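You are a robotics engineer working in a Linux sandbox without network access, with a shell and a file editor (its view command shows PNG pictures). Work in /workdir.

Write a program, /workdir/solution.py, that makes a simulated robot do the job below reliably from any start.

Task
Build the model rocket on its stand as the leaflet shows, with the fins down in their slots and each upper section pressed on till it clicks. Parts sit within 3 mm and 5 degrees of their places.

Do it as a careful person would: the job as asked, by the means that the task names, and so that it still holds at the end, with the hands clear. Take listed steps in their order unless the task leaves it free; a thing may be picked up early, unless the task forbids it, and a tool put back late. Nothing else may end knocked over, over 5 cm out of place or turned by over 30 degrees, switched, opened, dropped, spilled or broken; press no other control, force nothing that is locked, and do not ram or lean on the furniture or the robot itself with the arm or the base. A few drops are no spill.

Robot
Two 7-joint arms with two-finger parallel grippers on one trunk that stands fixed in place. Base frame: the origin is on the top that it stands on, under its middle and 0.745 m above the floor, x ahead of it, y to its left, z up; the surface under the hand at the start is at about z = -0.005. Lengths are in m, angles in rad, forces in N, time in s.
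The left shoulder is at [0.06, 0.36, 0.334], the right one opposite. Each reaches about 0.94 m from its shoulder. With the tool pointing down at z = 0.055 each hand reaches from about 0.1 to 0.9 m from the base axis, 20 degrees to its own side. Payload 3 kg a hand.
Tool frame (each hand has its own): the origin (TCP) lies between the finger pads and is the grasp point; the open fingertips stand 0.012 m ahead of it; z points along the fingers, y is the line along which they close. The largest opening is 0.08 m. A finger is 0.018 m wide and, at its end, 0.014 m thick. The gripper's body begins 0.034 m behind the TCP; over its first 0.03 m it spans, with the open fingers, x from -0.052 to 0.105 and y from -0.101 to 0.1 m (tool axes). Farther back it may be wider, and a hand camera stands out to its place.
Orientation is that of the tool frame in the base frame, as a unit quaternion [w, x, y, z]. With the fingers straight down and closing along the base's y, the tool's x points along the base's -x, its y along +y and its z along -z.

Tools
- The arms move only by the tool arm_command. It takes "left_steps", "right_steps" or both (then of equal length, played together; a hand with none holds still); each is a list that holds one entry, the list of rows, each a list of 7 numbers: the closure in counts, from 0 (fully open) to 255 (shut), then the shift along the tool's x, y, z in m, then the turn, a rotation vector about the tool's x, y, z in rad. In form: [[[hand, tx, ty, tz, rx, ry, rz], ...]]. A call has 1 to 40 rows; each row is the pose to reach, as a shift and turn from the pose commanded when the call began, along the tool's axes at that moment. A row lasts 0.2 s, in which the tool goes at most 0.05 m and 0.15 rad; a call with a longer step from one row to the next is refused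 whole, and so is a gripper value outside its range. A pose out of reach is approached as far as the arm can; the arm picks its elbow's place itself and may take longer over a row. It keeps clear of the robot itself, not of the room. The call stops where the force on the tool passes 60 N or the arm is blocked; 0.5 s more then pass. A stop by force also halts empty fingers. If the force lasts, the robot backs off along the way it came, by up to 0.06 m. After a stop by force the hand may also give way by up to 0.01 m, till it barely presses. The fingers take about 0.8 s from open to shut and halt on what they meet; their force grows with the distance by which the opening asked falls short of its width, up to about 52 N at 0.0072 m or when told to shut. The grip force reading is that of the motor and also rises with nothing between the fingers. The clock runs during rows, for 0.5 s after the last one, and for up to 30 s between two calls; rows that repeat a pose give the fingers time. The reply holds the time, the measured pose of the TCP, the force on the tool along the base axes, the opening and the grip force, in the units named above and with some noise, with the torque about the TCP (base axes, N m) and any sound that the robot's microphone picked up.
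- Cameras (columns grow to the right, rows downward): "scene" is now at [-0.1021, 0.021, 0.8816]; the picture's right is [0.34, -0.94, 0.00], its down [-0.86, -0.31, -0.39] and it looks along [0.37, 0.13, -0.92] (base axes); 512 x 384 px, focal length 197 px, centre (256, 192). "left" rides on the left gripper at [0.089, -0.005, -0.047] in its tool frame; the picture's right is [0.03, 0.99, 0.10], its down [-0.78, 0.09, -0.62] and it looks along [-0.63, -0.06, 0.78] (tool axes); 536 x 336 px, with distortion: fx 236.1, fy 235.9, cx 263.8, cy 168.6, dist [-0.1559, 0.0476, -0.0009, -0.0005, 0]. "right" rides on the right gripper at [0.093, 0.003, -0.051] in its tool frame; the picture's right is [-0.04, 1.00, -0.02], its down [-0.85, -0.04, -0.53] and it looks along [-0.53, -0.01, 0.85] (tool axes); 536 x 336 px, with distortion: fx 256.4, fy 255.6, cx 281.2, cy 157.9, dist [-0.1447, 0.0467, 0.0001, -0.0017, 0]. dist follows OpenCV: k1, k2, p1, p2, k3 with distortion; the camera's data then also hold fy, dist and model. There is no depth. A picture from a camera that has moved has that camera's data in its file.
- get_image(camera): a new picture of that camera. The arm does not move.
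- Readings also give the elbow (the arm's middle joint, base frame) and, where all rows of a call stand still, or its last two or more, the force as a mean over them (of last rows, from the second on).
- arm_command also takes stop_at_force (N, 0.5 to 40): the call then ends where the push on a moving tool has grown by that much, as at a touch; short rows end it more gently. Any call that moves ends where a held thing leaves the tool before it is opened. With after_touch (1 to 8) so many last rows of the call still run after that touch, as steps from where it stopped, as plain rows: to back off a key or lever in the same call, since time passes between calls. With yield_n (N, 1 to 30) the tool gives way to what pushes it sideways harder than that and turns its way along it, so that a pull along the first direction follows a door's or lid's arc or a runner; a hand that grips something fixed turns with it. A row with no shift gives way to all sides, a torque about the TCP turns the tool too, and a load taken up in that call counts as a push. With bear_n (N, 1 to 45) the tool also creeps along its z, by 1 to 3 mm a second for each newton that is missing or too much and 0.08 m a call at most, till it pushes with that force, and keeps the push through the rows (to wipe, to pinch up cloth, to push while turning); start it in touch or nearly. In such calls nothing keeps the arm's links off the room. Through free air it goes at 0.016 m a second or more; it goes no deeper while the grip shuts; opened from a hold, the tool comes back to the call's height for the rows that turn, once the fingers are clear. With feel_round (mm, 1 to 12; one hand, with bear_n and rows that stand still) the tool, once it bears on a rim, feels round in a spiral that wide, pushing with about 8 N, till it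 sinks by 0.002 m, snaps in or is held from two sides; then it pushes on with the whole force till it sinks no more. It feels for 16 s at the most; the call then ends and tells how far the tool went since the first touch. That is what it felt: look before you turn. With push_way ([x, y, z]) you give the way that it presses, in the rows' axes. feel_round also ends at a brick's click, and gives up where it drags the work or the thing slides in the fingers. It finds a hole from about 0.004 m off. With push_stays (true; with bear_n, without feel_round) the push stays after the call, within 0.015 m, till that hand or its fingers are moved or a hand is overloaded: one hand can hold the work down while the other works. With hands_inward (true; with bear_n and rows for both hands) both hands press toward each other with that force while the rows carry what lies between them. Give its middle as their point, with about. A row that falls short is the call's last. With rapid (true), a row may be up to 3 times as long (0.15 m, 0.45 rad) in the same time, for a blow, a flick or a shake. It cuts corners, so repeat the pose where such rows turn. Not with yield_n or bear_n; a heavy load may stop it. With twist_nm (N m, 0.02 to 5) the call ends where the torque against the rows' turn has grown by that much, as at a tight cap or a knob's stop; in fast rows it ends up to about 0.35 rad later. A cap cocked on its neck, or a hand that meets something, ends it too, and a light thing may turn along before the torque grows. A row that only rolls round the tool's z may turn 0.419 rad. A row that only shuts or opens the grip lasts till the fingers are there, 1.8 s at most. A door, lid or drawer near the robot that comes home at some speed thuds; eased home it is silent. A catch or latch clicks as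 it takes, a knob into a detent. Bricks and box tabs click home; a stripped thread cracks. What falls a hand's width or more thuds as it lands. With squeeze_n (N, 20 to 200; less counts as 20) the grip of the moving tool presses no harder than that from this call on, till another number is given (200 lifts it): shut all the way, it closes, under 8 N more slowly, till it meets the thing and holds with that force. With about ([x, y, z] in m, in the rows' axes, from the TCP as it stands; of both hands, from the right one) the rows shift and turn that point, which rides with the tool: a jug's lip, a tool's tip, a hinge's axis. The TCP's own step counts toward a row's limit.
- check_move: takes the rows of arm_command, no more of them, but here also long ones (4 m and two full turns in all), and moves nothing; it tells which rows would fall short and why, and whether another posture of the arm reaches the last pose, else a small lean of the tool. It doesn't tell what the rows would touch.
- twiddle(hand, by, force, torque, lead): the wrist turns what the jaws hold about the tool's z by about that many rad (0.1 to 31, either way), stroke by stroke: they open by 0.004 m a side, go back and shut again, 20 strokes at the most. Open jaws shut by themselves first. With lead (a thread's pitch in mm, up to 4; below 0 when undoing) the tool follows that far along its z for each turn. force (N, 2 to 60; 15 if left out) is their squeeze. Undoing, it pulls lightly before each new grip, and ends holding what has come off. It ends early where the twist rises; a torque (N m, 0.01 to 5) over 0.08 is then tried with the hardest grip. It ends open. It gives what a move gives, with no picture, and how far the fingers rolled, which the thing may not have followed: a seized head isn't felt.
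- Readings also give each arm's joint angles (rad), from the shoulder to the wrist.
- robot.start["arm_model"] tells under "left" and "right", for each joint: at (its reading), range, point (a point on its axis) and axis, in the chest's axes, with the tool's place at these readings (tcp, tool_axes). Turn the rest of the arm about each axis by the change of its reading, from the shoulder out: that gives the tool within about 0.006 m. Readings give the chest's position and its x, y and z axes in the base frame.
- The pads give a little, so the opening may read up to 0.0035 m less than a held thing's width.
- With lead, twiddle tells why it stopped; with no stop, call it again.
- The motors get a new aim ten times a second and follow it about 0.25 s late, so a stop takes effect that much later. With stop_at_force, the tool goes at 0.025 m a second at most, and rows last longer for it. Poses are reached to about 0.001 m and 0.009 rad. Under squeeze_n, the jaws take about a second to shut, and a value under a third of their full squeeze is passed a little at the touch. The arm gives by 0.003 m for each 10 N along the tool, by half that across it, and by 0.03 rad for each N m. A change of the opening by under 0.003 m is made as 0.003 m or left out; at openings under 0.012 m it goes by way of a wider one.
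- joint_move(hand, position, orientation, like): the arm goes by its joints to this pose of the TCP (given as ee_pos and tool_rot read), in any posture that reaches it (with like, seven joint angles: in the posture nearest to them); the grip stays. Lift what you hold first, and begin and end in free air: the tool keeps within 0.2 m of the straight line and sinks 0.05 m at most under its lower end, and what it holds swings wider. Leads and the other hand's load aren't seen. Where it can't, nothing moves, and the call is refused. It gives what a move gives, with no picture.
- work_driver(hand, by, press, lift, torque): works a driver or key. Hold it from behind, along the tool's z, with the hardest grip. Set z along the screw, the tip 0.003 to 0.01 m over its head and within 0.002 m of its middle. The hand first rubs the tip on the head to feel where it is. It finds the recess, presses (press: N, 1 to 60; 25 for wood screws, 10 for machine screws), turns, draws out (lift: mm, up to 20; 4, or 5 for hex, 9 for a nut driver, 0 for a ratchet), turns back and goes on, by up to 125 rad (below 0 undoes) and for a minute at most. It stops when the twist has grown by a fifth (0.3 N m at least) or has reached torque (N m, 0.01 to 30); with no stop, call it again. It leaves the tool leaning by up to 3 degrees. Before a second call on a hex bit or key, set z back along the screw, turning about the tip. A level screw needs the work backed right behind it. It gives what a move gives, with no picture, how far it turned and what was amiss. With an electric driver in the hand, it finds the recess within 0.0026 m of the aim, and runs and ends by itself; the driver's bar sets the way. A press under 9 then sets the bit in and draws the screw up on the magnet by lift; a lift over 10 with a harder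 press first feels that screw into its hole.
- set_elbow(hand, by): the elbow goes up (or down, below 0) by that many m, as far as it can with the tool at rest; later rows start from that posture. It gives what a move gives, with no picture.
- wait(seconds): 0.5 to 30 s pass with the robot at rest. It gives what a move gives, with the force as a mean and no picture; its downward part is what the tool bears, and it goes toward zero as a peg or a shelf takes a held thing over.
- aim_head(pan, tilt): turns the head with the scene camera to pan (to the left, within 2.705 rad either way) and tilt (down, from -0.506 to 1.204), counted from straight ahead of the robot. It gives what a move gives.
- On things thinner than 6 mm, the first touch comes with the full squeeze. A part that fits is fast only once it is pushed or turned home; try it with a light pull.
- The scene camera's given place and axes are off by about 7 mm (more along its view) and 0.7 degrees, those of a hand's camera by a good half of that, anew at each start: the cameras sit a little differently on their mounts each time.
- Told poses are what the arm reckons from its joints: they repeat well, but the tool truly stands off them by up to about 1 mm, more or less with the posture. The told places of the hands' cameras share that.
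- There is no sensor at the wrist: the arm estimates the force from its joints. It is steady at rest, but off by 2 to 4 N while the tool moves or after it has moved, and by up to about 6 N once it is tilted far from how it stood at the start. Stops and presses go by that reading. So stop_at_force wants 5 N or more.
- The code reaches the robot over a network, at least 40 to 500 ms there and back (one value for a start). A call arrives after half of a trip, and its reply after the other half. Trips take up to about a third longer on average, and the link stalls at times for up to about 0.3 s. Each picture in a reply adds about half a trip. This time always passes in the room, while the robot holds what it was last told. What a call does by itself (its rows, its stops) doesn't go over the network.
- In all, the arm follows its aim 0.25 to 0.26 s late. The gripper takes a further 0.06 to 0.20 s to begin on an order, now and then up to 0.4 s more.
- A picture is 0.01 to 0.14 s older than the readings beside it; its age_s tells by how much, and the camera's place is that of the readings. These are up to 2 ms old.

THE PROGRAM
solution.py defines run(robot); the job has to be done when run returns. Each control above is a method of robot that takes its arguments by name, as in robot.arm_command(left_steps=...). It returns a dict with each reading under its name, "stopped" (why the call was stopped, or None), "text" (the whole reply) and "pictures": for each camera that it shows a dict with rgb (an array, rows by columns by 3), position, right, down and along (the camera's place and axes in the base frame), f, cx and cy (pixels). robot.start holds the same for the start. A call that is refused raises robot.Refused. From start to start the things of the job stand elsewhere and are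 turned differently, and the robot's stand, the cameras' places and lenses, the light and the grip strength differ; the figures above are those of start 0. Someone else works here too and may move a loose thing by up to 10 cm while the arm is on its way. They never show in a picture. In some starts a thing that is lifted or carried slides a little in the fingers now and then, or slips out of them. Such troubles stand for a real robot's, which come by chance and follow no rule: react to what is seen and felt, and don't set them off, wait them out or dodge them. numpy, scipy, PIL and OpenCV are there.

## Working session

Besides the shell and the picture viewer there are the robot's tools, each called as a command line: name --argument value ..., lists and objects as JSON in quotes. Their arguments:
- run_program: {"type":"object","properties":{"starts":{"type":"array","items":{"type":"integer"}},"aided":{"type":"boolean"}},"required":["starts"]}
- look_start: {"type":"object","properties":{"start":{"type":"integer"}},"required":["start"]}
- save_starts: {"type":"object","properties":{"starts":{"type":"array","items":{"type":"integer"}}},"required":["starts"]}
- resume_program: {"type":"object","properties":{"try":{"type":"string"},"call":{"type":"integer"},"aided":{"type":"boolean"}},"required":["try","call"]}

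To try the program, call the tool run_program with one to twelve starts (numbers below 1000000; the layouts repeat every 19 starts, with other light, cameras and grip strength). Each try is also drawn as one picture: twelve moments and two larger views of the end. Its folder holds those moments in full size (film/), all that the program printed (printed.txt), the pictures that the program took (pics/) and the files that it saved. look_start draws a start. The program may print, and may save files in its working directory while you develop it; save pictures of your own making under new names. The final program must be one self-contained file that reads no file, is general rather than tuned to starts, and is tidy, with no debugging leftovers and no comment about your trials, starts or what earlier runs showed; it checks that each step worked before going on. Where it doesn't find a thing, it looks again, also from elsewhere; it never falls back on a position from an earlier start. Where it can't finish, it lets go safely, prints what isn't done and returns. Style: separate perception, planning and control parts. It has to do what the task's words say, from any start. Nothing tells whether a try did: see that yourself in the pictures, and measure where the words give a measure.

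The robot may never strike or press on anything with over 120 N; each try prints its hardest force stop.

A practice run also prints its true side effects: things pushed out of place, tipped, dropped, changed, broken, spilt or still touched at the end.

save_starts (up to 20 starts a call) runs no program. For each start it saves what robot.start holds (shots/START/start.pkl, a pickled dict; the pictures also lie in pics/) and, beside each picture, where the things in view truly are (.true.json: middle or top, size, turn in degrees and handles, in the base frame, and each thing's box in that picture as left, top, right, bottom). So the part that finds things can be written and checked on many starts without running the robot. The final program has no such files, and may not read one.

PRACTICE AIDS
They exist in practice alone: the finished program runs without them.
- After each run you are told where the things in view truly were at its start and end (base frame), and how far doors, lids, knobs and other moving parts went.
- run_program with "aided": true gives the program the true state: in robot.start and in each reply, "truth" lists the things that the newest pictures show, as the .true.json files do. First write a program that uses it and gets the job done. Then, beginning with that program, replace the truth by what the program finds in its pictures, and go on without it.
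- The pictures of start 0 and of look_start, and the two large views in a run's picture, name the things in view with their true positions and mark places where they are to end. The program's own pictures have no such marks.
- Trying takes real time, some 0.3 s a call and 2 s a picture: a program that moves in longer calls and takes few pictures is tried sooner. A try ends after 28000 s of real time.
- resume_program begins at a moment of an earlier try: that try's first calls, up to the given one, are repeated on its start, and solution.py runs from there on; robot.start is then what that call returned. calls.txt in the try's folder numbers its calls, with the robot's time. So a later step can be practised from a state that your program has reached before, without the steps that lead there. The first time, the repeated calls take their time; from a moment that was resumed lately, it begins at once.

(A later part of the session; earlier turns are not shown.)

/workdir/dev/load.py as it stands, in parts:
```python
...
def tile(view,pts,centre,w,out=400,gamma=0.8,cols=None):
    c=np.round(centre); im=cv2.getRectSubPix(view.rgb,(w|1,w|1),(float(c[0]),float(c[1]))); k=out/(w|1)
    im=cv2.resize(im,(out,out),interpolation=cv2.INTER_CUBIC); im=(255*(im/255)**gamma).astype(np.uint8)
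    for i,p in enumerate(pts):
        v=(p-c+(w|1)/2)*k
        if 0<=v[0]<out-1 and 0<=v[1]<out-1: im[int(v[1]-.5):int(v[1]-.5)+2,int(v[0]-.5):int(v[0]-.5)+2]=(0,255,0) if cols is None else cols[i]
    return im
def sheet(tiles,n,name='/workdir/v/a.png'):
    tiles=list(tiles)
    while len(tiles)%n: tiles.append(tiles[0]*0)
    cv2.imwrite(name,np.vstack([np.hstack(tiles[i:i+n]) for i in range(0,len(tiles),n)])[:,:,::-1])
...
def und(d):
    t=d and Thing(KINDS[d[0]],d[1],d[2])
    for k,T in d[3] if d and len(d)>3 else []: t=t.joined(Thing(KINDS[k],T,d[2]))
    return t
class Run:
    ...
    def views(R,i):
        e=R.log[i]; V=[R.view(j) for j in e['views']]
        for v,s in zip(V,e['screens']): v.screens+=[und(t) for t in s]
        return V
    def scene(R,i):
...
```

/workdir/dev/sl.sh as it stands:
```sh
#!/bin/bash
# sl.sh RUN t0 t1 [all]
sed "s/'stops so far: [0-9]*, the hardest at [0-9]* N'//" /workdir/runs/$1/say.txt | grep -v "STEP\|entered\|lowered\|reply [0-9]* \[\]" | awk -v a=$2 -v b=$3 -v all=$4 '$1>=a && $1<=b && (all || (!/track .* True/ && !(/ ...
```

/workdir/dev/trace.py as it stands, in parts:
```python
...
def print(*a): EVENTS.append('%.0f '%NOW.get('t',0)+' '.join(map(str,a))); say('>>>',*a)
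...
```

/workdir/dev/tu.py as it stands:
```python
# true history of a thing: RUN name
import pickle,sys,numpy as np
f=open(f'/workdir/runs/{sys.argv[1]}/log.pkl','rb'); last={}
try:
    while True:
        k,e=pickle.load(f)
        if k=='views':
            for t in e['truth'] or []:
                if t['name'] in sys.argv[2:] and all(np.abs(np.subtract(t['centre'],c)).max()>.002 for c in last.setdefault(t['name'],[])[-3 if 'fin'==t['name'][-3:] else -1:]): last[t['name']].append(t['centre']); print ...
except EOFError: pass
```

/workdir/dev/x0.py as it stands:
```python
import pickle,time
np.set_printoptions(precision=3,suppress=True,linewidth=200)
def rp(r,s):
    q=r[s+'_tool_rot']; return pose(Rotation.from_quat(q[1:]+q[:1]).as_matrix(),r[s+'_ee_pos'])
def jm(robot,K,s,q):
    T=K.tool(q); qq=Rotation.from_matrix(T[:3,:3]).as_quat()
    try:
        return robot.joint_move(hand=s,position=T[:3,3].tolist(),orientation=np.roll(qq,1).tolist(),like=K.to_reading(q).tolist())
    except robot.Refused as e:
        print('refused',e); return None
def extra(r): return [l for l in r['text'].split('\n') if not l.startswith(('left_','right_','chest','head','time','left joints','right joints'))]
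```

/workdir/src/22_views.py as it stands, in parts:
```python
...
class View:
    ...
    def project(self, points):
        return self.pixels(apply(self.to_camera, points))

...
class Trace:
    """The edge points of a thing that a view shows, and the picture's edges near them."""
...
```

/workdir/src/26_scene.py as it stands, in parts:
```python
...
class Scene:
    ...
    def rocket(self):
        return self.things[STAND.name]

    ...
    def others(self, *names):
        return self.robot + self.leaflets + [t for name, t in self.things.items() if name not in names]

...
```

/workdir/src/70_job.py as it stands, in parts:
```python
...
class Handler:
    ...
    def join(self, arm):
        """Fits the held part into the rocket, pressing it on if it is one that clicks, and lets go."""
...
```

```bash
cd /workdir && W=150 dev/sl.sh 022_start34 90 460 all | grep "track.*stand\|on_rocket\|gauge" | cut -c1-130; cat > /tmp/a.py <<'E'
exec(open('/workdir/dev/load.py').read())
R=Run('022_start34'); T=[]
for i in (62,102):
    S=R.scene(i); V=R.views(i); a=und(R.log[i]['after']); v=V[-1]
    P=np.vstack([Trace(v,a,S.others('stand','body tube')).pixels,Trace(v,S.rocket,[a]).pixels])
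    c=v.project(np.vstack([a.corners,S.rocket.corners])).clip([0,0],v.size)
    T.append(tile(v,P,(c.min(0)+c.max(0))/2,int(np.ptp(c,axis=0).max()+10),800,.7))
sheet(T,2)
E
python3 /tmp/a.py
```

```text
  94.9 track 1 stand True [0.1, -0.0, -1.3] [-0.3, 0.1, 0.0] clar 1.13 pts [302, 383]
  94.9 gauge [-0.007  1.065] -> -0.0064 1.0494 [ 0.12  -0.12   0.031]
 139.7 track 6 stand True [1.5, -0.6, 1.0] [0.4, 0.1, -0.0] clar 1.05 pts [398, 177, 90]
 183.9 track 17 stand True [-0.8, -0.3, 0.9] [-0.1, -0.1, -0.0] clar 1.15 pts [317]
 186.8 track 19 stand True [-0.1, -0.0, -0.1] [-0.0, 0.0, -0.0] clar 1.15 pts [317, 297]
 203.3 track 20 stand True [0.0, 0.1, 0.9] [-0.0, -0.1, -0.0] clar 1.18 pts [148]
 203.3 on_rocket 21 fin can ('like 1.11', [-0.0, -0.4, 1.0])
 232.9 track 27 stand True [-1.5, 1.6, 0.1] [0.1, 0.1, -0.3] clar 1.19 pts [336]
 235.7 track 29 stand True [0.1, 0.1, -0.0] [0.0, -0.0, -0.1] clar 1.17 pts [336, 317]
 255.0 track 30 stand True [1.4, 0.3, 0.1] [0.0, -0.2, -0.3] clar 1.07 pts [303]
 255.0 on_rocket 31 fin 1 ('like 1.55', [-0.2, 0.1, 0.1])
 285.2 track 37 stand True [-0.3, 0.0, 0.2] [0.0, 0.1, -0.0] clar 1.26 pts [349]
 288.0 track 39 stand True [0.0, -0.1, 0.0] [0.0, 0.0, 0.0] clar 1.22 pts [349, 334]
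 307.9 track 40 stand True [-1.3, -0.4, -0.7] [-0.2, -0.0, -0.1] clar 1.04 pts [326]
 307.9 on_rocket 41 fin 2 ('like 1.57', [0.3, 0.0, 1.0])
 350.4 track 47 stand True [0.7, -1.6, 0.7] [0.1, -0.0, 0.1] clar 1.37 pts [391]
 355.6 track 49 stand True [0.0, 0.0, -0.1] [0.0, -0.0, 0.0] clar 1.38 pts [391, 371]
 377.2 track 50 stand True [2.1, 2.1, -0.3] [0.0, -0.1, 0.4] clar 1.20 pts [368]
 377.2 on_rocket 51 fin 3 ('like 1.43', [-0.0, -0.2, 0.4])
 427.6 track 58 stand False [0.1, 0.1, -2.9] [-0.1, 0.2, -0.0] clar -0.06 pts [17]
 430.9 track 60 stand True [-1.7, -0.3, 1.7] [0.0, -0.1, 0.8] clar 1.07 pts [22, 61]
 450.7 track 61 stand True [-0.6, -0.9, -0.7] [-0.0, 0.1, -1.3] clar 1.29 pts [215]
 450.7 on_rocket 62 body tube ('like 1.25', [0.3, 0.4, 3.2])
```

View /workdir/v/a.png

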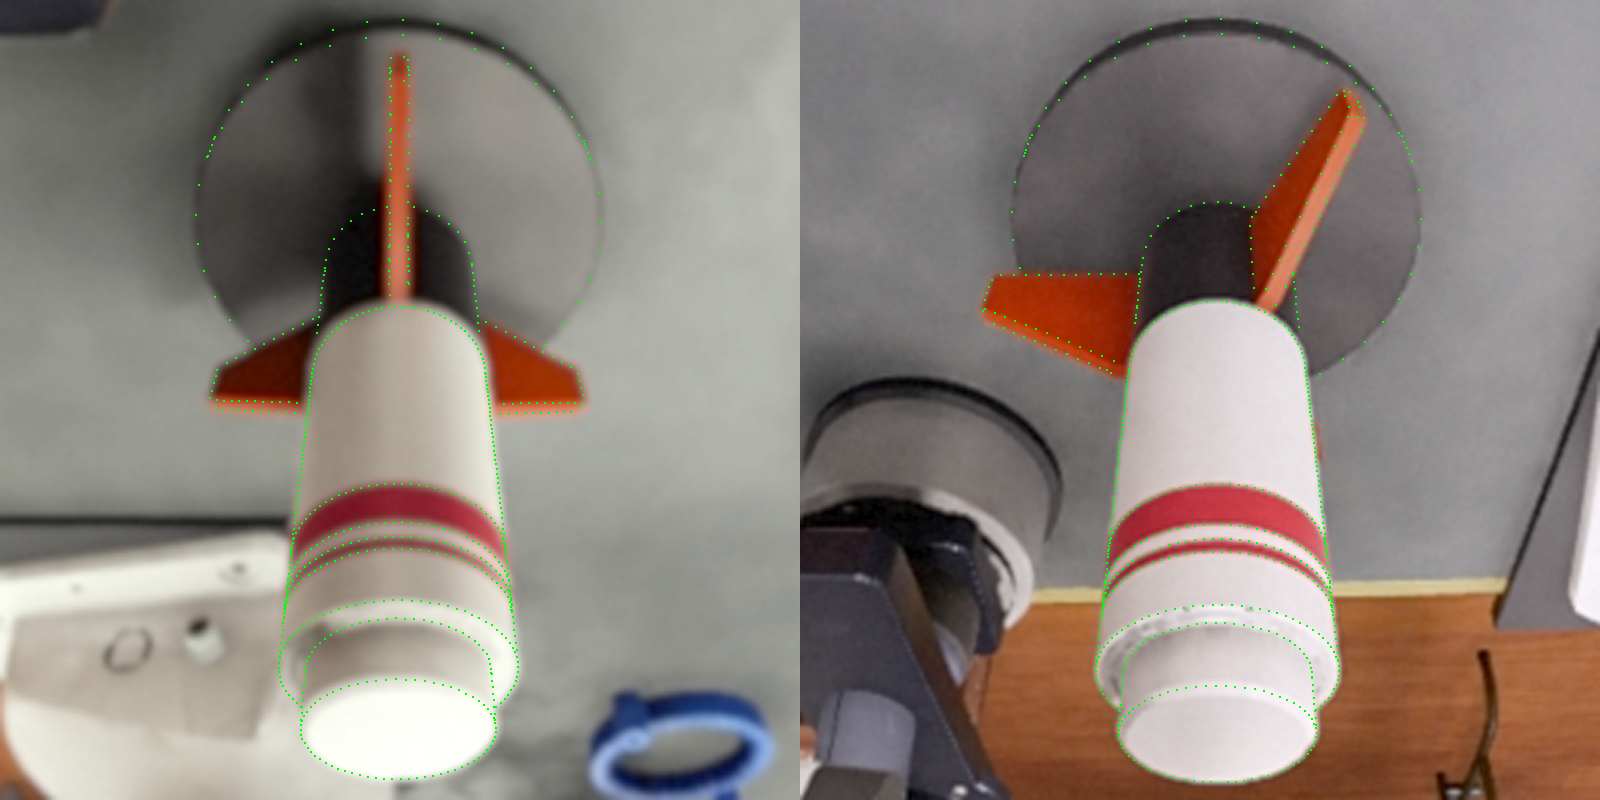

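```bash
cd /workdir && export OMP_NUM_THREADS=1 OPENBLAS_NUM_THREADS=1 && cat > /tmp/a.py <<'E'
exec(open('/workdir/dev/load.py').read())
for f in sorted(glob.glob('runs/02*/log.pkl')+glob.glob('runs/01[6789]*/log.pkl')):
    R=Run(f.split('/')[1]); tr={}; last={}
    for e in R.d['views']:
        for t in e.get('truth') or []: tr.setdefault(t['name'],t); last[t['name']]=t
    if not tr: continue
    s=tr['rocket stand']; 
    tube=[t for n,t in tr.items() if 'tube' in n][0]
    lo,hi=0,9
    for nom,val in ((120,s['size'][0]),(72,s['size'][2]),(97,max(tube['size'])),(42,min(tube['size']))): lo=max(lo,(val*1000-.5)/nom); hi=min(hi,(val*1000+.5)/nom)
    g=[e for e in R.log if e['what']=='gauge']
    W={}
    for e in R.log:
        if e['what']=='in_hand': W.setdefault(e['name'][:5],R.d['views'][e['views'][0]]['opening']*1000)
    m=(lo+hi)/2
    print(f.split('/')[1],'true %.3f..%.3f'%(lo,hi),g and 'over %+.3f gauge %+.3f n %d'%(g[0]['before'][2]-m,g[0]['after'][2]-m,len(g[0]['views'])),' '.join('%s %.2f'%(k,v/m) for k,v in W.items()))
E
python3 /tmp/a.py; grep -h "lowered" runs/022_start3[456]/say.txt runs/022_start50/say.txt | awk '{printf "%s ", $5} END {print ""}'
```

```text
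018_start1 true 1.049..1.054 over -0.017 gauge -0.006 n 3 fin c 42.04 fin 2.95
018_start11 true 0.974..0.979 over -0.008 gauge -0.003 n 2 fin c 41.57 fin 3.17 body  40.95 paylo 40.95 nose  30.82
018_start13 true 1.021..1.026 over -0.003 gauge -0.004 n 3 fin c 41.53 fin 3.32 body  40.55 paylo 41.24 nose  30.88
018_start6 true 0.988..0.993 over -0.044 gauge -0.017 n 3 fin c 40.99 fin 3.84 body  39.88 paylo 33.92 nose  30.69
019_start21 true 0.954..0.963 over -0.003 gauge -0.005 n 2 fin c 41.22 fin 3.13
019_start22 true 1.049..1.054 over +0.001 gauge -0.004 n 2 fin c 41.66
019_start23 true 1.015..1.021 over +0.007 gauge -0.003 n 2 fin c 41.74 fin 3.34 body  40.76
019_start24 true 0.979..0.985 [] 
020_start24 true 0.979..0.985 over -0.013 gauge -0.021 n 2 fin c 41.04 fin 2.95 body  40.54 paylo 40.54 nose  30.76
020_start25 true 0.988..0.993 over -0.043 gauge -0.006 n 3 fin c 41.29 fin 3.43 body  41.19 paylo 33.21 nose  30.69
020_start26 true 1.038..1.046 over -0.002 gauge -0.007 n 2 fin c 41.18 fin 3.46 body  40.90 paylo 40.90 nose  30.82
020_start27 true 0.995..0.996 over +0.002 gauge -0.007 n 3 fin c 41.19 fin 3.11 body  41.19 paylo 33.66 nose  30.54
021_start28 true 0.946..0.951 over -0.002 gauge -0.006 n 3 fin c 41.64 fin 3.06
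021_start29 true 0.985..0.988 over +0.002 gauge -0.001 n 2 fin c 41.48 fin 3.65 body  40.87
021_start31 true 1.021..1.026 over -0.001 gauge +0.002 n 3 fin c 41.63 fin 4.10 body  41.04 paylo 32.83 nose  30.88
021_start33 true 1.057..1.060 over -0.000 gauge +0.002 n 3 fin c 41.77 fin 3.40 body  40.64 paylo 41.21 nose  31.00
022_start34 true 1.067..1.071 over -0.004 gauge -0.020 n 2 fin c 41.07 fin 3.37 body  40.41 paylo 40.98
022_start35 true 0.996..1.004 over -0.007 gauge -0.002 n 3 fin c 41.70 fin 3.50 body  41.70 paylo 41.00 nose  31.60
022_start36 true 0.965..0.971 over -0.017 gauge -0.006 n 3 fin c 41.63 fin 3.51 body  41.32 paylo 40.80 nose  29.23
022_start50 true 1.021..1.026 over +0.010 gauge +0.001 n 3 fin c 41.63 fin 3.91 body  40.95 paylo 40.95 nose  30.98
1.1] 0.2] 0.2] 0.5] 1.5] 1.3] 0.9] 0.6] 0.4] 0.5] 2.1] 1.3] 4.3] 1.1] 1.4] -0.2] 0.6] 1.8] 1.2] 1.8] 1.4] 0.1] -0.1] 1.9] 2.6] 1.5] 1.0] 
```

```bash
cd /workdir && export OMP_NUM_THREADS=1 OPENBLAS_NUM_THREADS=1 && cat > /tmp/a.py <<'E'
exec(open('/workdir/dev/load.py').read())
T=[]
for n in ('018_start6','020_start24','022_start34'):
    R=Run(n); i=[i for i,e in enumerate(R.log) if e['what']=='gauge'][0]
    S=R.scene(i); V=R.views(i); a=und(R.log[i]['after'])
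    for v in V[:2]:
        P=Trace(v,a,S.others('stand')).pixels
        c=v.project(a.corners).clip([0,0],v.size)
        T.append(tile(v,P[::2],(c.min(0)+c.max(0))/2,int(np.ptp(c,axis=0).max()+10),520,.7))
sheet([T[i] for i in (0,2,4,1,3,5)],3)
E
python3 /tmp/a.py
```

```text
(no output)
```

View /workdir/v/a.png

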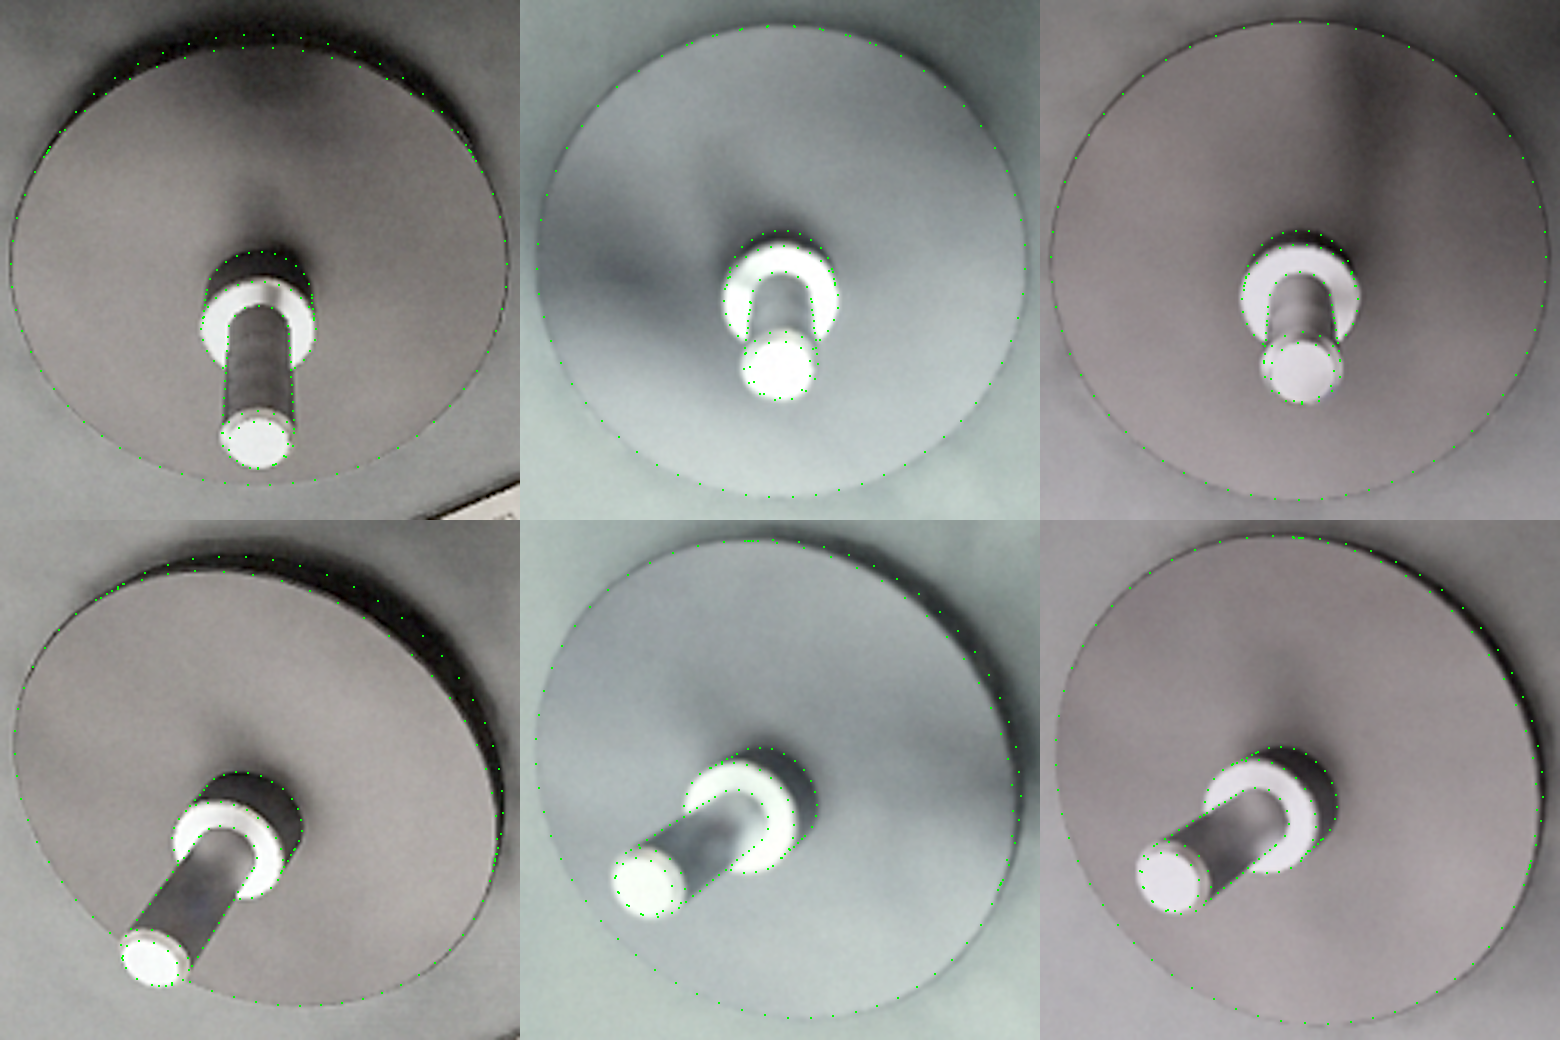

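```bash
cd /workdir && cat src/44_plan.py
```

```text
# ======================================================================================
# PLANNING: how to hold a part, where to take it from and where to leave it
# ======================================================================================

TICK = np.radians(10)
ROUND = turn("z", np.arange(36) * TICK)
FINGERTIP = 0.012   # the fingertips stand that far ahead of the tool's origin
STAND_OFF = 0.075   # the open hand comes and goes that far along its fingers
HOVER = 0.04        # a held part comes and goes that far above where it is free

# Where the left hand's camera looks over the table from, at which spot, and its roll.
SURVEY = (((0.5, 0.12, 0.58), (0.48, 0.1), 0), ((0.3, 0.04, 0.48), (0.22, 0.08), -1.57),
          ((0.42, 0.35, 0.58), (0.47, 0.3), 0.6), ((0.36, 0.6, 0.55), (0.36, 0.55), 0))


@dataclasses.dataclass(eq=False)
class Hold:
    """The tool's pose in the frame of a part, the part's width there and the opening to use."""

    pose: np.ndarray
    width: float
    opening: float
    cost: float = 0.0
    by_edges: bool = False


@dataclasses.dataclass(eq=False)
class Berth:
    """Poses in which a part may be left, each with a cost, and from how far above it comes."""

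    poses: np.ndarray
    costs: np.ndarray = 0.0
    rise: float = HOVER


@dataclasses.dataclass(eq=False)
class Station:
    """A hand holds a part at that pose; its postures at the stand-off and at the hover."""

    side: str
    hold: Hold
    part: np.ndarray
    back: np.ndarray
    high: np.ndarray
    cost: float = 0.0

    @property
    def tool(self):
        return self.part @ self.hold.pose


# For each kind: the best lean of the fingers from the part's downward axis in degrees, and places
# for the middle of the pads as (x, z, width) in mm, the best first.
GRIPS = {CAN: (0, [(0, 38, 42), (0, 24, 42)]),
         FIN: (8, [(24, 26, 4.1), (30, 21, 4.1)]),
         TUBE: (-65, [(0, 46, 42), (0, 26, 42), (0, 64, 42)]),
         BAY: (-65, [(0, 13, 42), (0, 50, 32)]),
         CONE: (-72, [(0, 14, 32), (0, 33, 31)])}


@functools.lru_cache(maxsize=20)
def holds(kind, size):
    """The ways to hold a part, the best first."""
    best_lean, places = GRIPS[kind]
    body, found = solids_of(Thing(kind, np.eye(4), size)), []
    # How the tool lies at the pads' place: as usual; else the other way round, or by the fingertips.
    manners = [(shift(0, 0, -3 * MM), 0),
               (shift(0, 0, -3 * MM) @ turn("z", np.pi), 2.5) if kind is FIN else (shift(0, 0, -7.5 * MM), 1.5)]
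    for (rank, (x, z, width)), change, (manner, extra) in itertools.product(
            enumerate(places), range(-180, 180, 10), manners):
        T = shift(mm([x, 0, z]) * size) @ turn("y", np.radians(180 + best_lean + change)) @ manner
        if all((solid.distance(carry(T, HAND_BALLS)) > HAND_BALLS[:, 3] + 2 * MM).all() for solid in body):
            foot_hidden = best_lean + change > 30
            cost, width = 0.7 * rank + min(abs(change) / 35, 2) + extra + 1.5 * foot_hidden, width * MM * size
            found += [Hold(T, width, width + 0.022, cost), Hold(T, width, width + 0.011, cost + 0.8)]
    return sorted(found, key=lambda hold: hold.cost)


@functools.lru_cache(maxsize=2)
def edge_holds(size):
    """The ways to hold a fin that lies flat, by two of its edges, that leave its faces to the other hand."""
    found = []
    for rest, (place, width, across, rank), side, lean in itertools.product(
            FIN.rests[1:], (((5, 0, 20), 40, 0, 0), ((25.3, 0, 8), 50.7, 2, 1)), (1, -1), (0, .3, -.3, .6, -.6)):
        fin = at_rest(FIN, rest, size)
        lowest = frame(-UP, side * fin.pose[:3, across], (*fin.place(*place)[:2, 3], 0.0045))
        T = inv(fin.pose) @ lowest @ turn("y", lean) @ shift(0.008 * np.sign(lean), 0, -FINGERTIP)
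        for room, extra in ((0.018, 0), (0.008, 0.8)):
            hold = Hold(T, width * MM * size, width * MM * size + room, rank + 2 * abs(lean) + extra, True)
            found += [dataclasses.replace(hold, cost=hold.cost + second.cost)
                      for second in second_holds(hold, size, 0.008)[:1]]
    return found


def second_holds(first, size, gap):
    """The holds on a fin, the best first, that keep the gap from the hand that has the first one."""
    return [second for second in holds(FIN, size)[:40] if hands_apart(first, second) > gap]


def pushing_holds(part):
    """The ways to push a part down: as it is carried or, better, with the fingertips on a round part's top."""
    found = holds(part.kind, part.size)[:30]
    if part.kind is not FIN:
        radius, height = part.kind.shape.side[-1] * part.size
        top, apart = shift(0, 0, height + FINGERTIP + 0.006), max(0.0, 2 * radius - 0.012)
        found += [Hold(top @ turn("y", np.pi + lean), 0.0, apart, 10 * abs(lean) - 2) for lean in (0, 0.15, -0.15)]
    return found


def turning_holds(size):
    """The ways to hold the fin can by its spigot, with the lowest corners of the pads just over the fins."""
    return [Hold(shift(0, 0, (50 * size + 9 * np.cos(lean) + 9 * abs(np.sin(lean))) * MM) @ turn("y", np.pi + lean)
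                 @ shift(0, 0, -3 * MM), 0.036 * size, 0.036 * size + 0.018, abs(lean))
            for lean in (0, -0.3, 0.3, -0.6, 0.6, -0.9)]


def hands_apart(first, second):
    """The gap between two open hands that have those holds on one part."""
    a, b = (np.c_[carry(hold.pose, hand_balls(hold.opening)), hand_balls(0)[:, 3]] for hold in (first, second))
    return (cdist(a[:, :3], b[:, :3]) - a[:, 3:] - b[:, 3]).min()


def spin_in(part, hold):
    """How a part that is given in the tool frame is turned about its own axis against the hold."""
    return np.eye(4) if part.kind is FIN else inv(aligned(part.pose, inv(hold.pose))) @ part.pose


def between_pads(part, hold):
    """A part that is given in the tool frame, as it lies once the pads have centred it."""
    spin = spin_in(part, hold)
    slip = to_step(part.pose @ inv(spin) @ hold.pose) * [1, 0, 1, 0, 1, 0]
    return part.at(from_step(slip) @ inv(hold.pose) @ spin)


def spins(part):
    """The turns of a part about its axis, in degrees, that make no difference to a hand."""
    if part.kind is FIN:
        return np.zeros(1)
    if part.stands_round:
        return np.arange(0, 360, 10)
    downward = np.degrees(bearing(-part.pose[2]))
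    return downward + np.add.outer([0, 180], np.arange(-20, 21, 5)).ravel()


def same_poses(part):
    return part.pose @ turn("z", np.radians(spins(part)))


def touch_points(part, way):
    """Where fingertips can move a fallen part along the way: on a fin that lies flat, else behind the part."""
    if part.kind is FIN and abs(part.pose[2, 1]) > 0.7:
        return [part.place(x, 0, z)[:3, 3] + UP * 0.007 for x, z in ((20, 16), (14, 29), (37, 9), (14, 6))]
    behind = ((part.middle - part.corners) @ unit(way)).max() + 0.025
    return [part.middle - unit(way) * behind - UP * 0.004]


def shortfall(value, wanted):
    return np.maximum(0, 1 - value / wanted) ** 2


def cheapest(stations):
    return min(filter(None, stations), key=lambda station: station.cost, default=None)


class Planner:
    """Chooses holds, postures and viewpoints for the scene as it is known."""

    AWKWARD = 3.0   # a fin that costs that much more than at the best is worth turning the can for

    def __init__(self, scene, kins):
        self.scene, self.kins = scene, kins
        self.failures = []     # stations at which something went wrong
        self.dead_spots = []   # places from which no hand could take the part
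        self.trunk = trunk_solids([kin.shoulder for kin in kins.values()])

    def start_afresh(self):
        self.failures, self.dead_spots = [], []

    def parking(self, side):
        mirror = self.kins[side].mirror
        return np.array([-1.5 * mirror, -0.25, 0, -1.9, 0, 1.65, 0.78 * mirror])

    def space(self, side, opening, without=None, load=None, other_arm=None):
        """The arm's free space; load is a part in the tool frame. By default the other arm is parked."""
        scene, mate = self.scene, other(side)
        things = [thing for name, thing in scene.things.items() if name != without]
        things += [thing for name, thing in scene.lost.items() if name == STAND.name]
        solids = sum((solids_of(thing) for thing in things + scene.leaflets + scene.clutter), self.trunk)
        other_arm = other_arm or arm_obstacle(self.kins[mate], self.parking(mate))
        hand = np.vstack([hand_balls(opening)] + ([load_balls(load)] if load else []))
        return Space(self.kins[side], solids, other_arm, scene.floor, scene.yard, hand)

    def wary(self, space):
        """That space, less the room that the rocket may take if somebody shifts it."""
        rocket, space = {**self.scene.lost, **self.scene.things}.get(STAND.name), copy.copy(space)
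        if rocket:
            space.solids = space.solids + [Solid(rocket.pose, (0, 0, np.ptp(rocket.corners[:, 2])), 0.12)]
        return space

    def over_table(self, points, margin, top):
        """The planes round the room up to that height over what is known to be table, and over the points."""
        scene = self.scene
        ground = np.vstack([points] + [thing.middle for thing in scene.others() + list(scene.lost.values())]) * [1, 1, 0]
        posts = np.vstack(box((-margin, margin), (-margin, margin), (-1, top)))
        return ConvexHull((np.maximum(ground, [0.07, -9, 0])[:, None] + posts).reshape(-1, 3)).equations

    def fenced(self, space, ends):
        """That space for a load on its way between two postures: low, and over the table."""
        space, tcps = copy.copy(space), space.kin.tool(ends)[:, :3, 3]
        space.fence = self.over_table(tcps, 0.05, tcps[:, 2].max() + 0.12)
        return space

    def survey_postures(self, side, mount):
        """For each shot of the survey, the postures that take it."""
        kin, flip = self.kins[side], -self.kins[side].mirror
        for eye, target, roll in SURVEY[::flip]:
            eye, target = np.array([eye, (*target, 0)]) * [1, flip, 1]
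            camera = frame(target - eye, heading(flip * roll + np.pi / 2), eye)
            yield kin.postures((camera @ inv(mount))[None], 60, 0.15)[0]

    def lookouts(self, side, mount, target, distance, suits, loaded):
        """Postures from which the hand's camera sees the target past any load, along a way that suits."""
        cameras, aside = [], turn("y", [-0.45, 0.45] if loaded else [0])
        for slope, angle in itertools.product((0.75, 1.0, 1.25), np.arange(12) * np.pi / 6):
            way = heading(angle) * np.cos(slope) + UP * np.sin(slope)
            eye = target + way * distance
            if suits(way) and self.scene.open_to(target, eye):
                cameras.append(frame(-way, heading(angle - np.pi / 2), eye) @ aside)
        return self.kins[side].postures(np.reshape(cameras, (-1, 4, 4)) @ inv(mount), 24, 0.25)[0]

    def stations(self, side, name, hold, poses, rise, other_arm=None, near=None):
        """For each pose of the part, the cost to take or leave it there, and the two postures for that."""
        kin, space = self.kins[side], self.space(side, hold.opening, name, other_arm=other_arm)
        costs, postures = np.full(len(poses), np.inf), np.zeros((len(poses), 2, 7))
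        height = space.table_clearance(poses @ hold.pose)
        chosen = np.flatnonzero(height > 1.2 * MM)
        tools = poses[chosen] @ hold.pose
        legs = np.array([[tools @ shift(0, 0, -STAND_OFF * share), raised(tools, rise * share)]
                         for share in (0, 0.3, 0.6, 1)])
        room = space.hand_clearance(legs, table=False).min((0, 1))
        free = room > 1.5 * MM
        if not free.any():
            return costs, postures
        q, index = kin.postures(tools[free], 28 if len(poses) > 12 else 50, 0.12)
        index = np.flatnonzero(free)[index]
        ends = kin.follow(np.array([q, q]), legs[-1][:, index], 3)
        slack = np.minimum(kin.slack(q), kin.slack(ends).min(0))
        sweep = (norm(ends - q) / [[STAND_OFF], [rise]]).max(0)
        cost = (4 * shortfall(slack, 0.6) + 0.15 * np.maximum(sweep - 3, 0) + 2 * shortfall(room[index], 0.012)
                + shortfall(height[chosen[index]], 0.005) + 0.05 * np.sum(q[:, [2, 4]] ** 2, 1))
        cost += 0 if near is None else 0.4 * norm(q - near)
        order = [i for i in np.lexsort((cost, index)) if slack[i] > 0.1 and sweep[i] < 11]
        order = [i for n, i in enumerate(order) if n < 10 or index[order[n - 10]] != index[i]]
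        gaps = space.link_clearance(np.vstack([q[order], *ends[:, order]])).reshape(3, -1).min(0)
        for i, gap in zip(order, gaps):
            total, j = cost[i] + 2 * shortfall(gap, 0.03), chosen[index[i]]
            if gap > 0 and total < costs[j]:
                costs[j], postures[j] = total, ends[:, i]
        return costs, postures

    def taking(self, side, name, hold):
        return self.stations(side, name, hold, same_poses(self.scene.things[name]), HOVER + 0.02)

    def leaving(self, side, name, hold, berth):
        return self.stations(side, name, hold, berth.poses, berth.rise)

    def berth(self, kind):
        """The places in the rocket for a part of that kind."""
        joint, seats = JOINTS[kind], self.scene.seats(kind)
        poses, costs = seats if kind is FIN else shift(seats[0, :3, 3]) @ ROUND, 0.0
        if kind is CAN:
            costs = np.tile(self.slot_costs(poses).reshape(3, -1).sum(0), 3)
        return Berth(poses, costs - np.min(costs), HOVER + joint.depth * MM + 0.04 * joint.clicks)

    def slot_costs(self, can_poses):
        """For poses of the can, how much harder than at the best it is to bring a fin to its first slot."""
        size, joint = self.scene.size, JOINTS[FIN]
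        seats = can_poses @ shift(mm(joint.seat) * size)
        fins = [name for name in self.scene.loose(FIN) if name in self.scene.things]
        costs = np.full(len(seats), 20.0)
        for hold, side in itertools.product(holds(FIN, size)[:20], SIDES):
            base = hold.cost + min([self.taking(side, name, hold)[0][0] for name in fins] + [6])
            worth = costs > base + 0.7
            if worth.any():
                later = self.stations(side, STAND.name, hold, seats[worth], HOVER + joint.depth * MM)[0]
                costs[worth] = np.minimum(costs[worth], base + later)
        costs -= costs.min()
        return np.minimum(costs, self.AWKWARD + 0.15 * (costs - self.AWKWARD))

    def can_turn(self):
        """A station at the fitted can and an angle to turn it by, if every free slot is awkward; else None."""
        can = self.scene.base(FIN)
        costs = self.slot_costs(can.pose @ ROUND)
        slots = [round(bearing(can.local(seat[:3, 3])) / TICK) for seat in self.scene.seats(FIN)]
        costs = np.array([np.roll(costs, -slot) for slot in slots])
        angles = wrap(np.arange(len(ROUND)) * TICK)
        angle = angles[(2 * costs.min(0) + costs.sum(0) + 0.5 * abs(angles)).argmin()]
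        if costs[:, 0].min() < self.AWKWARD or not angle:
            return None
        strokes = dict(stroke for hold, side in itertools.product(turning_holds(can.size), SIDES)
                       for stroke in self.strokes(side, hold, can.pose @ ROUND, angle))
        return (cheapest(strokes), strokes[cheapest(strokes)]) if strokes else None

    def strokes(self, side, hold, poses, angle):
        """The best stations from which the hand can turn the can, each with how much of the angle it gets through."""
        costs, postures = self.stations(side, None, hold, poses, HOVER)
        angles = np.linspace(0, angle, round(abs(angle) / TICK) + 1)
        for i in np.flatnonzero(costs < min(costs.min() + 3, 99)):
            tools = poses[i] @ turn("z", angles) @ hold.pose
            count = len(self.space(side, hold.opening).run(postures[i, 1], tools, 2 * MM, 0.15))
            if count > 1:
                cost = hold.cost + costs[i] + 4 * abs(angle - angles[count - 1]) + self.dislike(side, tools[0])
                yield Station(side, hold, poses[i], *postures[i], cost), angles[count - 1]

    def pick(self, name, berth):
        """The station to take the part from so that it can be left in the berth, or None."""
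        part, best, best_cost = self.scene.things[name], None, np.inf
        for hold, side in itertools.product(holds(part.kind, part.size), SIDES):
            base = hold.cost + self.penalty(side, hold)
            if base + 0.3 > best_cost:
                continue
            costs, postures = self.taking(side, name, hold)
            if base + costs.min() < best_cost:
                later = self.leaving(side, name, hold, berth)[0]
                costs = base + costs + [(later + np.roll(berth.costs, round(spin / 10))).min()
                                        for spin in spins(part)]
                i = costs.argmin()
                if costs[i] < best_cost:
                    best, best_cost = Station(side, hold, same_poses(part)[i], *postures[i], costs[i]), costs[i]
        return best

    def penalty(self, side, hold):
        """What a choice costs for being like those that have failed."""
        return sum(1 + 3 * np.exp(-norm(to_step(inv(hold.pose) @ failed.hold.pose) * np.repeat([50, 2], 3)))
                   for failed in self.failures if failed.side == side)

    def place(self, side, name, hold, berth, near=None):
        """The station to leave a part in the berth with that hold, if possible near that posture; or None."""
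        costs, postures = self.stations(side, name, hold, berth.poses, berth.rise, near=near)
        costs = costs + berth.costs + hold.cost + [self.dislike(side, T @ hold.pose) for T in berth.poses]
        i = costs.argmin()
        return Station(side, hold, berth.poses[i], *postures[i], costs[i]) if np.isfinite(costs[i]) else None

    def dislike(self, side, tool):
        """What a tool pose costs for being near those that have failed."""
        return sum(6 * np.exp(-norm(to_step(inv(tool) @ failed.tool) * np.repeat([20, 2], 3)))
                   for failed in self.failures if failed.side == side)

    def visit(self, name, choice):
        """The station at the part, where it is, with one of the holds; or None."""
        berth = Berth(same_poses(self.scene.things[name]))
        return cheapest(self.place(side, name, hold, berth) for hold, side in itertools.product(choice, SIDES))

    def exchange(self, side, name, hold, berth):
        """Stations in mid-air at which the hand gives its fin to the other, which is to bring it to the berth."""
        mate, kin = other(side), self.kins[side]
        turns = Rotation.create_group("I").as_matrix()
        poses = np.array([pose(R, (x, 0, 0.4)) for R in turns for x in (0.33, 0.45)])
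        costs, postures = self.stations(side, name, hold, poses, HOVER)
        seconds = second_holds(hold, self.scene.size, 0.006)
        for second in sorted(seconds[:16], key=lambda second: second.cost + self.penalty(mate, second)
                             + min(self.leaving(mate, name, second, berth)[0].min(), 8)):
            totals = costs + self.stations(mate, name, second, poses, HOVER)[0]
            for i in np.argsort(totals)[:min(5, np.isfinite(totals).sum())]:
                giver = arm_obstacle(kin, kin.follow(postures[i, 1], poses[i] @ hold.pose), hold.width)
                cost, ends = self.stations(mate, name, second, poses[i:i + 1], 0.001, giver)
                if np.isfinite(cost[0]):
                    return Station(side, hold, poses[i], *postures[i]), Station(mate, second, poses[i], *ends[0])
        return None

    def openness(self, name, points):
        """How good places for the part the points are: with room all round and near the middle of the yard."""
        scene, points = self.scene, points * [1, 1, 0] + UP * (self.scene.floor + 0.02)
        solids = self.space("left", 0, name).solids
        low, high = (np.min([solid.distance(points + UP * up) for solid in solids], 0) for up in (0, 0.08))
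        beyond = (np.c_[points, np.ones(len(points))] @ self.over_table(points[:0], 0.03, 1).T).max(1).clip(0)
        return np.minimum(low, 0.08) + np.minimum(high, 0.13) - 0.15 * norm(points[:, :2] - scene.yard.mean(0)) - 3 * beyond

    def table_poses(self, name, parts, near):
        """Poses like those of the parts just over a few free places; those in one row are the same to a hand."""
        scene = self.scene
        grid = level_grid(scene.yard + [[-0.08], [0.08]], scene.floor + 0.003, 0.02).reshape(-1, 3)
        grid = grid[self.space("left", 0, name).ball_clearance(grid[:, None] + UP * 0.02, np.array([0.06]), False) > 0]
        spots = thin_out(grid, self.openness(name, grid) - 0.1 * norm(grid - near), 0.1)[:4]
        poses = [shift(spot) @ yaw @ shift(-part.middle * [1, 1, 0]) @ part.pose
                 for part in parts for spot in spots for yaw in ROUND[::3]]
        return np.reshape(poses, (-1, 1, 4, 4)) @ (ROUND[:1] if name in FINS else ROUND[::18])

    def refuge(self, name, part, hold, near):
        """A berth on the table for a held part: at rest if possible, else under fingers that point down."""
        hanging = part.at(turn("y", np.pi) @ part.pose @ inv(spin_in(part, hold)))
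        hanging = hanging.at(raised(hanging.pose, max(FINGERTIP, -hanging.corners[:, 2].min())))
        resting = [at_rest(part.kind, rest, part.size) for rest in part.kind.rests]
        poses = self.table_poses(name, resting + [hanging], near).reshape(-1, 4, 4)
        return Berth(poses, np.repeat([0] * len(resting) + [20], len(poses) // (len(resting) + 1)))

    def stopover(self, name, rest, berth):
        """A berth on the table where the part can be left in that rest, and brought on to the given one; or None."""
        part = self.scene.things[name]
        poses = self.table_poses(name, [at_rest(part.kind, rest, part.size)], part.middle)
        costs, limit = np.full((2, len(poses)), np.inf), np.inf
        for hold, side in itertools.product(holds(part.kind, part.size), SIDES):
            if hold.cost > limit or not len(poses):
                break
            ends = np.array([self.taking(side, name, hold)[0].min() + self.penalty(side, hold),
                             self.leaving(side, name, hold, berth)[0].min()]) + hold.cost
            if (ends < np.median(costs, 1)).any():
                there = self.leaving(side, name, hold, Berth(poses.reshape(-1, 4, 4)))[0]
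                costs = np.minimum(costs, ends[:, None] + there.reshape(len(poses), -1).min(1))
                if np.isfinite(costs.sum(0).min()):
                    limit = min(limit, hold.cost + 0.7)
        return Berth(poses[costs.sum(0).argmin()]) if np.isfinite(limit) else None

    def ways_out(self, name):
        """Short level ways along which the part can move without pushing anything else, the best first."""
        part, space = self.scene.things[name], self.space("left", 0, name)
        ways = np.vstack([length * ROUND[::2, :3, 0] for length in (0.04, 0.08, 0.13)])
        swept = part.corners + (np.linspace(0, 1, 14)[:, None, None] * ways)[:, :, None]
        gaps = space.ball_clearance(swept, np.zeros(len(part.corners)), False)
        ways = ways[gaps.min(0) > np.minimum(gaps[0], 0) - 0.003]
        stale = np.exp(-(cdist(part.middle + ways, self.dead_spots) / 0.04) ** 2).sum(1)
        return ways[np.argsort(0.1 * stale - self.openness(name, part.middle + ways))]

    def nudge(self, name):
        """A station from which shut fingers can move a fallen part toward the open, and their way; or None."""
        part = self.scene.things[name]
        self.dead_spots.append(part.middle)
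        pointing = functools.lru_cache(maxsize=None)(self.pointing)
        for way in self.ways_out(name):
            for station in (station for tips in touch_points(part, way) for station in pointing(tuple(tips))):
                tools = [station.tool] + between(station.tool, shift(way) @ station.tool, 0.01, 1)
                if len(self.space(station.side, 0, name).run(station.back, tools, MM, 0.1)) == len(tools):
                    return station, way
        return None

    def pointing(self, tips):
        """The best stations at which the tips of shut fingers are at that point."""
        leans = np.vstack([turn("y", np.pi + np.arange(-3, 4) * 0.35), turn("x", np.pi + np.array([-0.3, 0.3]))])
        poses = shift(tips) @ (ROUND[::2, None] @ leans).reshape(-1, 4, 4)
        hold, found = Hold(shift(0, 0, -FINGERTIP), 0.0, 0.0), []
        for side in SIDES:
            costs, postures = self.stations(side, None, hold, poses, HOVER)
            costs += [self.dislike(side, T @ hold.pose) + 5 * (1 + T[2, 2]) for T in poses]
            found += [Station(side, hold, poses[i], *postures[i], costs[i]) for i in np.flatnonzero(costs < np.inf)]
        return sorted(found, key=lambda station: station.cost)[:20]
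```

```bash
cd /workdir && W=140 dev/sl.sh 022_start34 900 2000; ls runs/022_start34 runs/022_start34/film
```

```text
 930.4    reply 721 ['stopped (right hand): the held thing left the tool; the commanded pose is now the measured one']
 931.4 >>> Trying again: payload bay has slipped out of the fingers.
 945.0 track 108 nose cone False [0.0, 0.0, 0.0] [0.0, 0.0, 0.0] clar -0.10 pts [122, 190, 206]
 945.0 survey 109 3 {'nose cone': [0.062, 0.033, 0.014], 'payload bay': [0.186, 0.056, 0.025]} missing []
 945.0 --- reach call 733 payload bay left lean -45 hold 1.3 cost 1.4 
1041.4    reply 783 ['heard: snap']
1052.3 on_rocket 119 payload bay ('like 1.39', [0.3, -0.2, 2.1])
1052.3 --- nudge call 794
1120.5    why it found no way there; nothing moved
1120.5    REFUSED hop right [ 0.265 -0.421  0.944 -2.314 -0.461  1.847  0.033] [ 0.882 -1.378  0.065 -2.162 -0.292  1.438  1.596]
1130.2    hop dev right [ 2.498 -1.058  0.297 -2.293  0.878  1.316  2.251] [ 1.067 -1.524  0.248 -2.15   1.35   0.167  1.652]
1141.6 survey 121 3 {'nose cone': [0.06, 0.044, 0.009]} missing []
1141.6 --- nudge call 830
1179.6    hop dev right [ 1.96  -0.778  0.365 -1.529 -0.614  1.411  1.724] [ 0.621 -1.172  0.216 -1.537  0.544  1.448  0.927]
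1225.0 survey 123 3 {'nose cone': [0.075, 0.019, 0.009]} missing []
1225.0 >>> Not done: nose cone not fitted, as no hand can bring nose cone to its place.
runs/022_start34:
calls.txt
film
film.png
fit0.jpg
fit1.jpg
fit2.jpg
fit3.jpg
fit4.jpg
log.pkl
pics
printed.txt
say.txt
solution.py

runs/022_start34/film:
00_0s.png
01_33s.png
02_104s.png
03_156s.png
04_217s.png
05_305s.png
06_427s.png
07_587s.png
08_804s.png
09_940s.png
10_1100s.png
11_1261s.png
```

```bash
cd /workdir && export OMP_NUM_THREADS=1 OPENBLAS_NUM_THREADS=1 && cat > /tmp/a.py <<'E'
exec(open('/workdir/dev/load.py').read())
R=Run('022_start34'); T=[]
for i in (109,121,123):
    V=R.views(i); 
    p=np.array([.06,.03,.01])
    for v in V: T.append(tile(v,[],v.project(p[None])[0],220,380,.7))
sheet(T,3)
a=cv2.imread('/workdir/v/a.png'); b=cv2.imread('runs/022_start34/film/11_1261s.png'); b=cv2.resize(b,(700,int(700*b.shape[0]/b.shape[1]))); c=np.zeros((a.shape[0],700,3),np.uint8); c[:b.shape[0]]=b
cv2.imwrite('/workdir/v/a.png',np.hstack([a,c]))
E
python3 /tmp/a.py; python3 dev/tu.py 022_start34 'nose cone' 'rocket stand' | cut -c1-150 | tail -12; sed -n '/^def trunk_solids/,/^def [a-s]/p' src/42_space.py
```

```text
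5 rocket stand [0.12, -0.12, 0.031] -1.0 0
5 nose cone [0.157, 0.065, 0.009] -111.0 94
936 nose cone [0.054, 0.03, 0.008] -145.0 95
1110 nose cone [0.061, 0.043, 0.009] -153.0 94
1210 nose cone [0.075, 0.018, 0.008] -144.0 95
def trunk_solids(shoulders):
    """The camera mast and the feet of the arms, with the room that the robot keeps from them."""
    solids = [Solid(shift(0, 0, .015), (0, 0, .035), .052, .002),
              Solid(shift(-.04, 0, .075), (.105, .027, .025)),
              Solid(frame((-.16, 0, .75), (1, 0, 0), (-.085, 0, .475)), (.005, 0, .42), .02),
              Solid(shift(-.13, 0, .92), (.06, .08, .06), 0, .02)]
    for x, y, _ in shoulders:
        solids += [Solid(shift(x - .045, y, .02), (.06, .035, .02), .05, .026),
                   Solid(shift(x - .02, y, .07), (.02, 0, .075), .06, .031),
                   Solid(shift(x, y, .22), (0, 0, .08), 0, .104),
                   Solid(shift(x - .03, y, -.004), (.13, .097, .005))]
    return solids


class Space:
    """Clearances of one arm, with the given balls for its hand and load, from all that stands still.

    The yard is the part of the table where the kit lies; elsewhere the hand keeps high.
    The tool also keeps behind the planes of the fence."""

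    RANGE = 0.04        # larger clearances are all the same
    LINK_ROOM = 0.015   # the links need that much more than the hand: the elbow may stray
    CRUISE = 0.34       # a height of the tool above all that stands on the table

    def __init__(self, kin, solids, other_arm, floor, yard, hand):
        self.kin, self.solids, self.other_arm = kin, solids, other_arm
        self.floor, self.yard, self.hand, self.fence = floor, yard, hand, np.zeros((0, 4))
        self.links = link_balls(kin)
        self.link_radii = np.concatenate(self.links)[:, 3]

    def ball_clearance(self, middles, radii, table=True):
        points = middles.reshape(-1, 3)
        gap = points[:, 2] - (self.floor if table else -np.inf)
        if len(points):
            reach = radii.max() + self.RANGE
            x, y, z = np.ascontiguousarray(points.T)
            low, high = points.min(0), points.max(0)

            def within(a, b):
                if (a > high).any() or (b < low).any():
                    return []
                return np.flatnonzero((z < b[2]) & (z > a[2]) & (x > a[0]) & (x < b[0])
                                      & (y > a[1]) & (y < b[1]))

            for solid in self.solids:
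                near = within(solid.middle - solid.extent - reach, solid.middle + solid.extent + reach)
                if len(near):
                    gap[near] = np.minimum(gap[near], solid.distance(points[near]))
            for balls in self.other_arm:
                near = within((balls[:, :3] - balls[:, 3:]).min(0) - reach,
                              (balls[:, :3] + balls[:, 3:]).max(0) + reach)
                if len(near):
                    apart = cdist(points[near], balls[:, :3]) - balls[:, 3]
                    gap[near] = np.minimum(gap[near], apart.min(1))
        return (gap.reshape(middles.shape[:-1]) - radii).min(-1, initial=self.RANGE)

    def hand_clearance(self, tools, table=True):
        return self.ball_clearance(carry(tools, self.hand), self.hand[:, 3], table)

    def table_clearance(self, tools):
        return (carry(tools, self.hand)[..., 2] - self.hand[:, 3]).min(-1) - self.floor

    def headroom(self, tools):
        """How far the tool is within the fence and above its lowest height, which rises outside the yard."""
        tcp = tools[..., :3, 3]
        outside = norm(tcp[..., :2] - np.clip(tcp[..., :2], *self.yard))
        within = -(tools[..., 3] @ self.fence.T).max(-1, initial=-1)
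        return np.minimum(within, tcp[..., 2] - np.minimum(2 * (outside - 0.1), self.CRUISE))

    def link_clearance(self, q, frames=None):
        frames = self.kin.frames(q) if frames is None else frames
        middles = np.concatenate([carry(frames[:, i], b) for i, b in enumerate(self.links)], 1)
        free, upper = LINK_OF_BALL >= 2, LINK_OF_BALL < 2
        wrist = np.arange(len(free)) >= np.flatnonzero(LINK_OF_BALL == 4)[3]
        gap = self.ball_clearance(middles[:, free], self.link_radii[free] + self.LINK_ROOM)
        big = self.hand[self.hand[:, 3] > 0.012]
        outer = np.concatenate([middles[:, wrist], carry(frames[:, 7], big), frames[:, 7:, :3, 3]], 1)
        radii = np.r_[self.link_radii[wrist], big[:, 3], 0.05]
        apart = norm(outer[:, :, None] - middles[:, None, upper])
        own = (apart - radii[:, None] - self.link_radii[upper]).min((1, 2), initial=1)
        return np.minimum(gap, own - 0.032)

    def clearance(self, q):
        frames = self.kin.frames(q)
        tools = frames[:, 7]
        return np.min([self.link_clearance(q, frames), self.hand_clearance(tools), self.headroom(tools)], 0)

    def run(self, q, tools, room, slack):
        """The postures in which the arm follows the tool poses from q on, while it has that room and slack."""
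        postures = np.array(list(itertools.accumulate(tools, self.kin.follow, initial=q))[1:])
        there = abs(self.kin.tool(postures) - tools).max((1, 2)) < 0.002
        return postures[:np.cumprod(there & (self.clearance(postures) > room) & (self.kin.slack(postures) > slack)).sum()]


def arm_obstacle(kin, q, opening=None):
```

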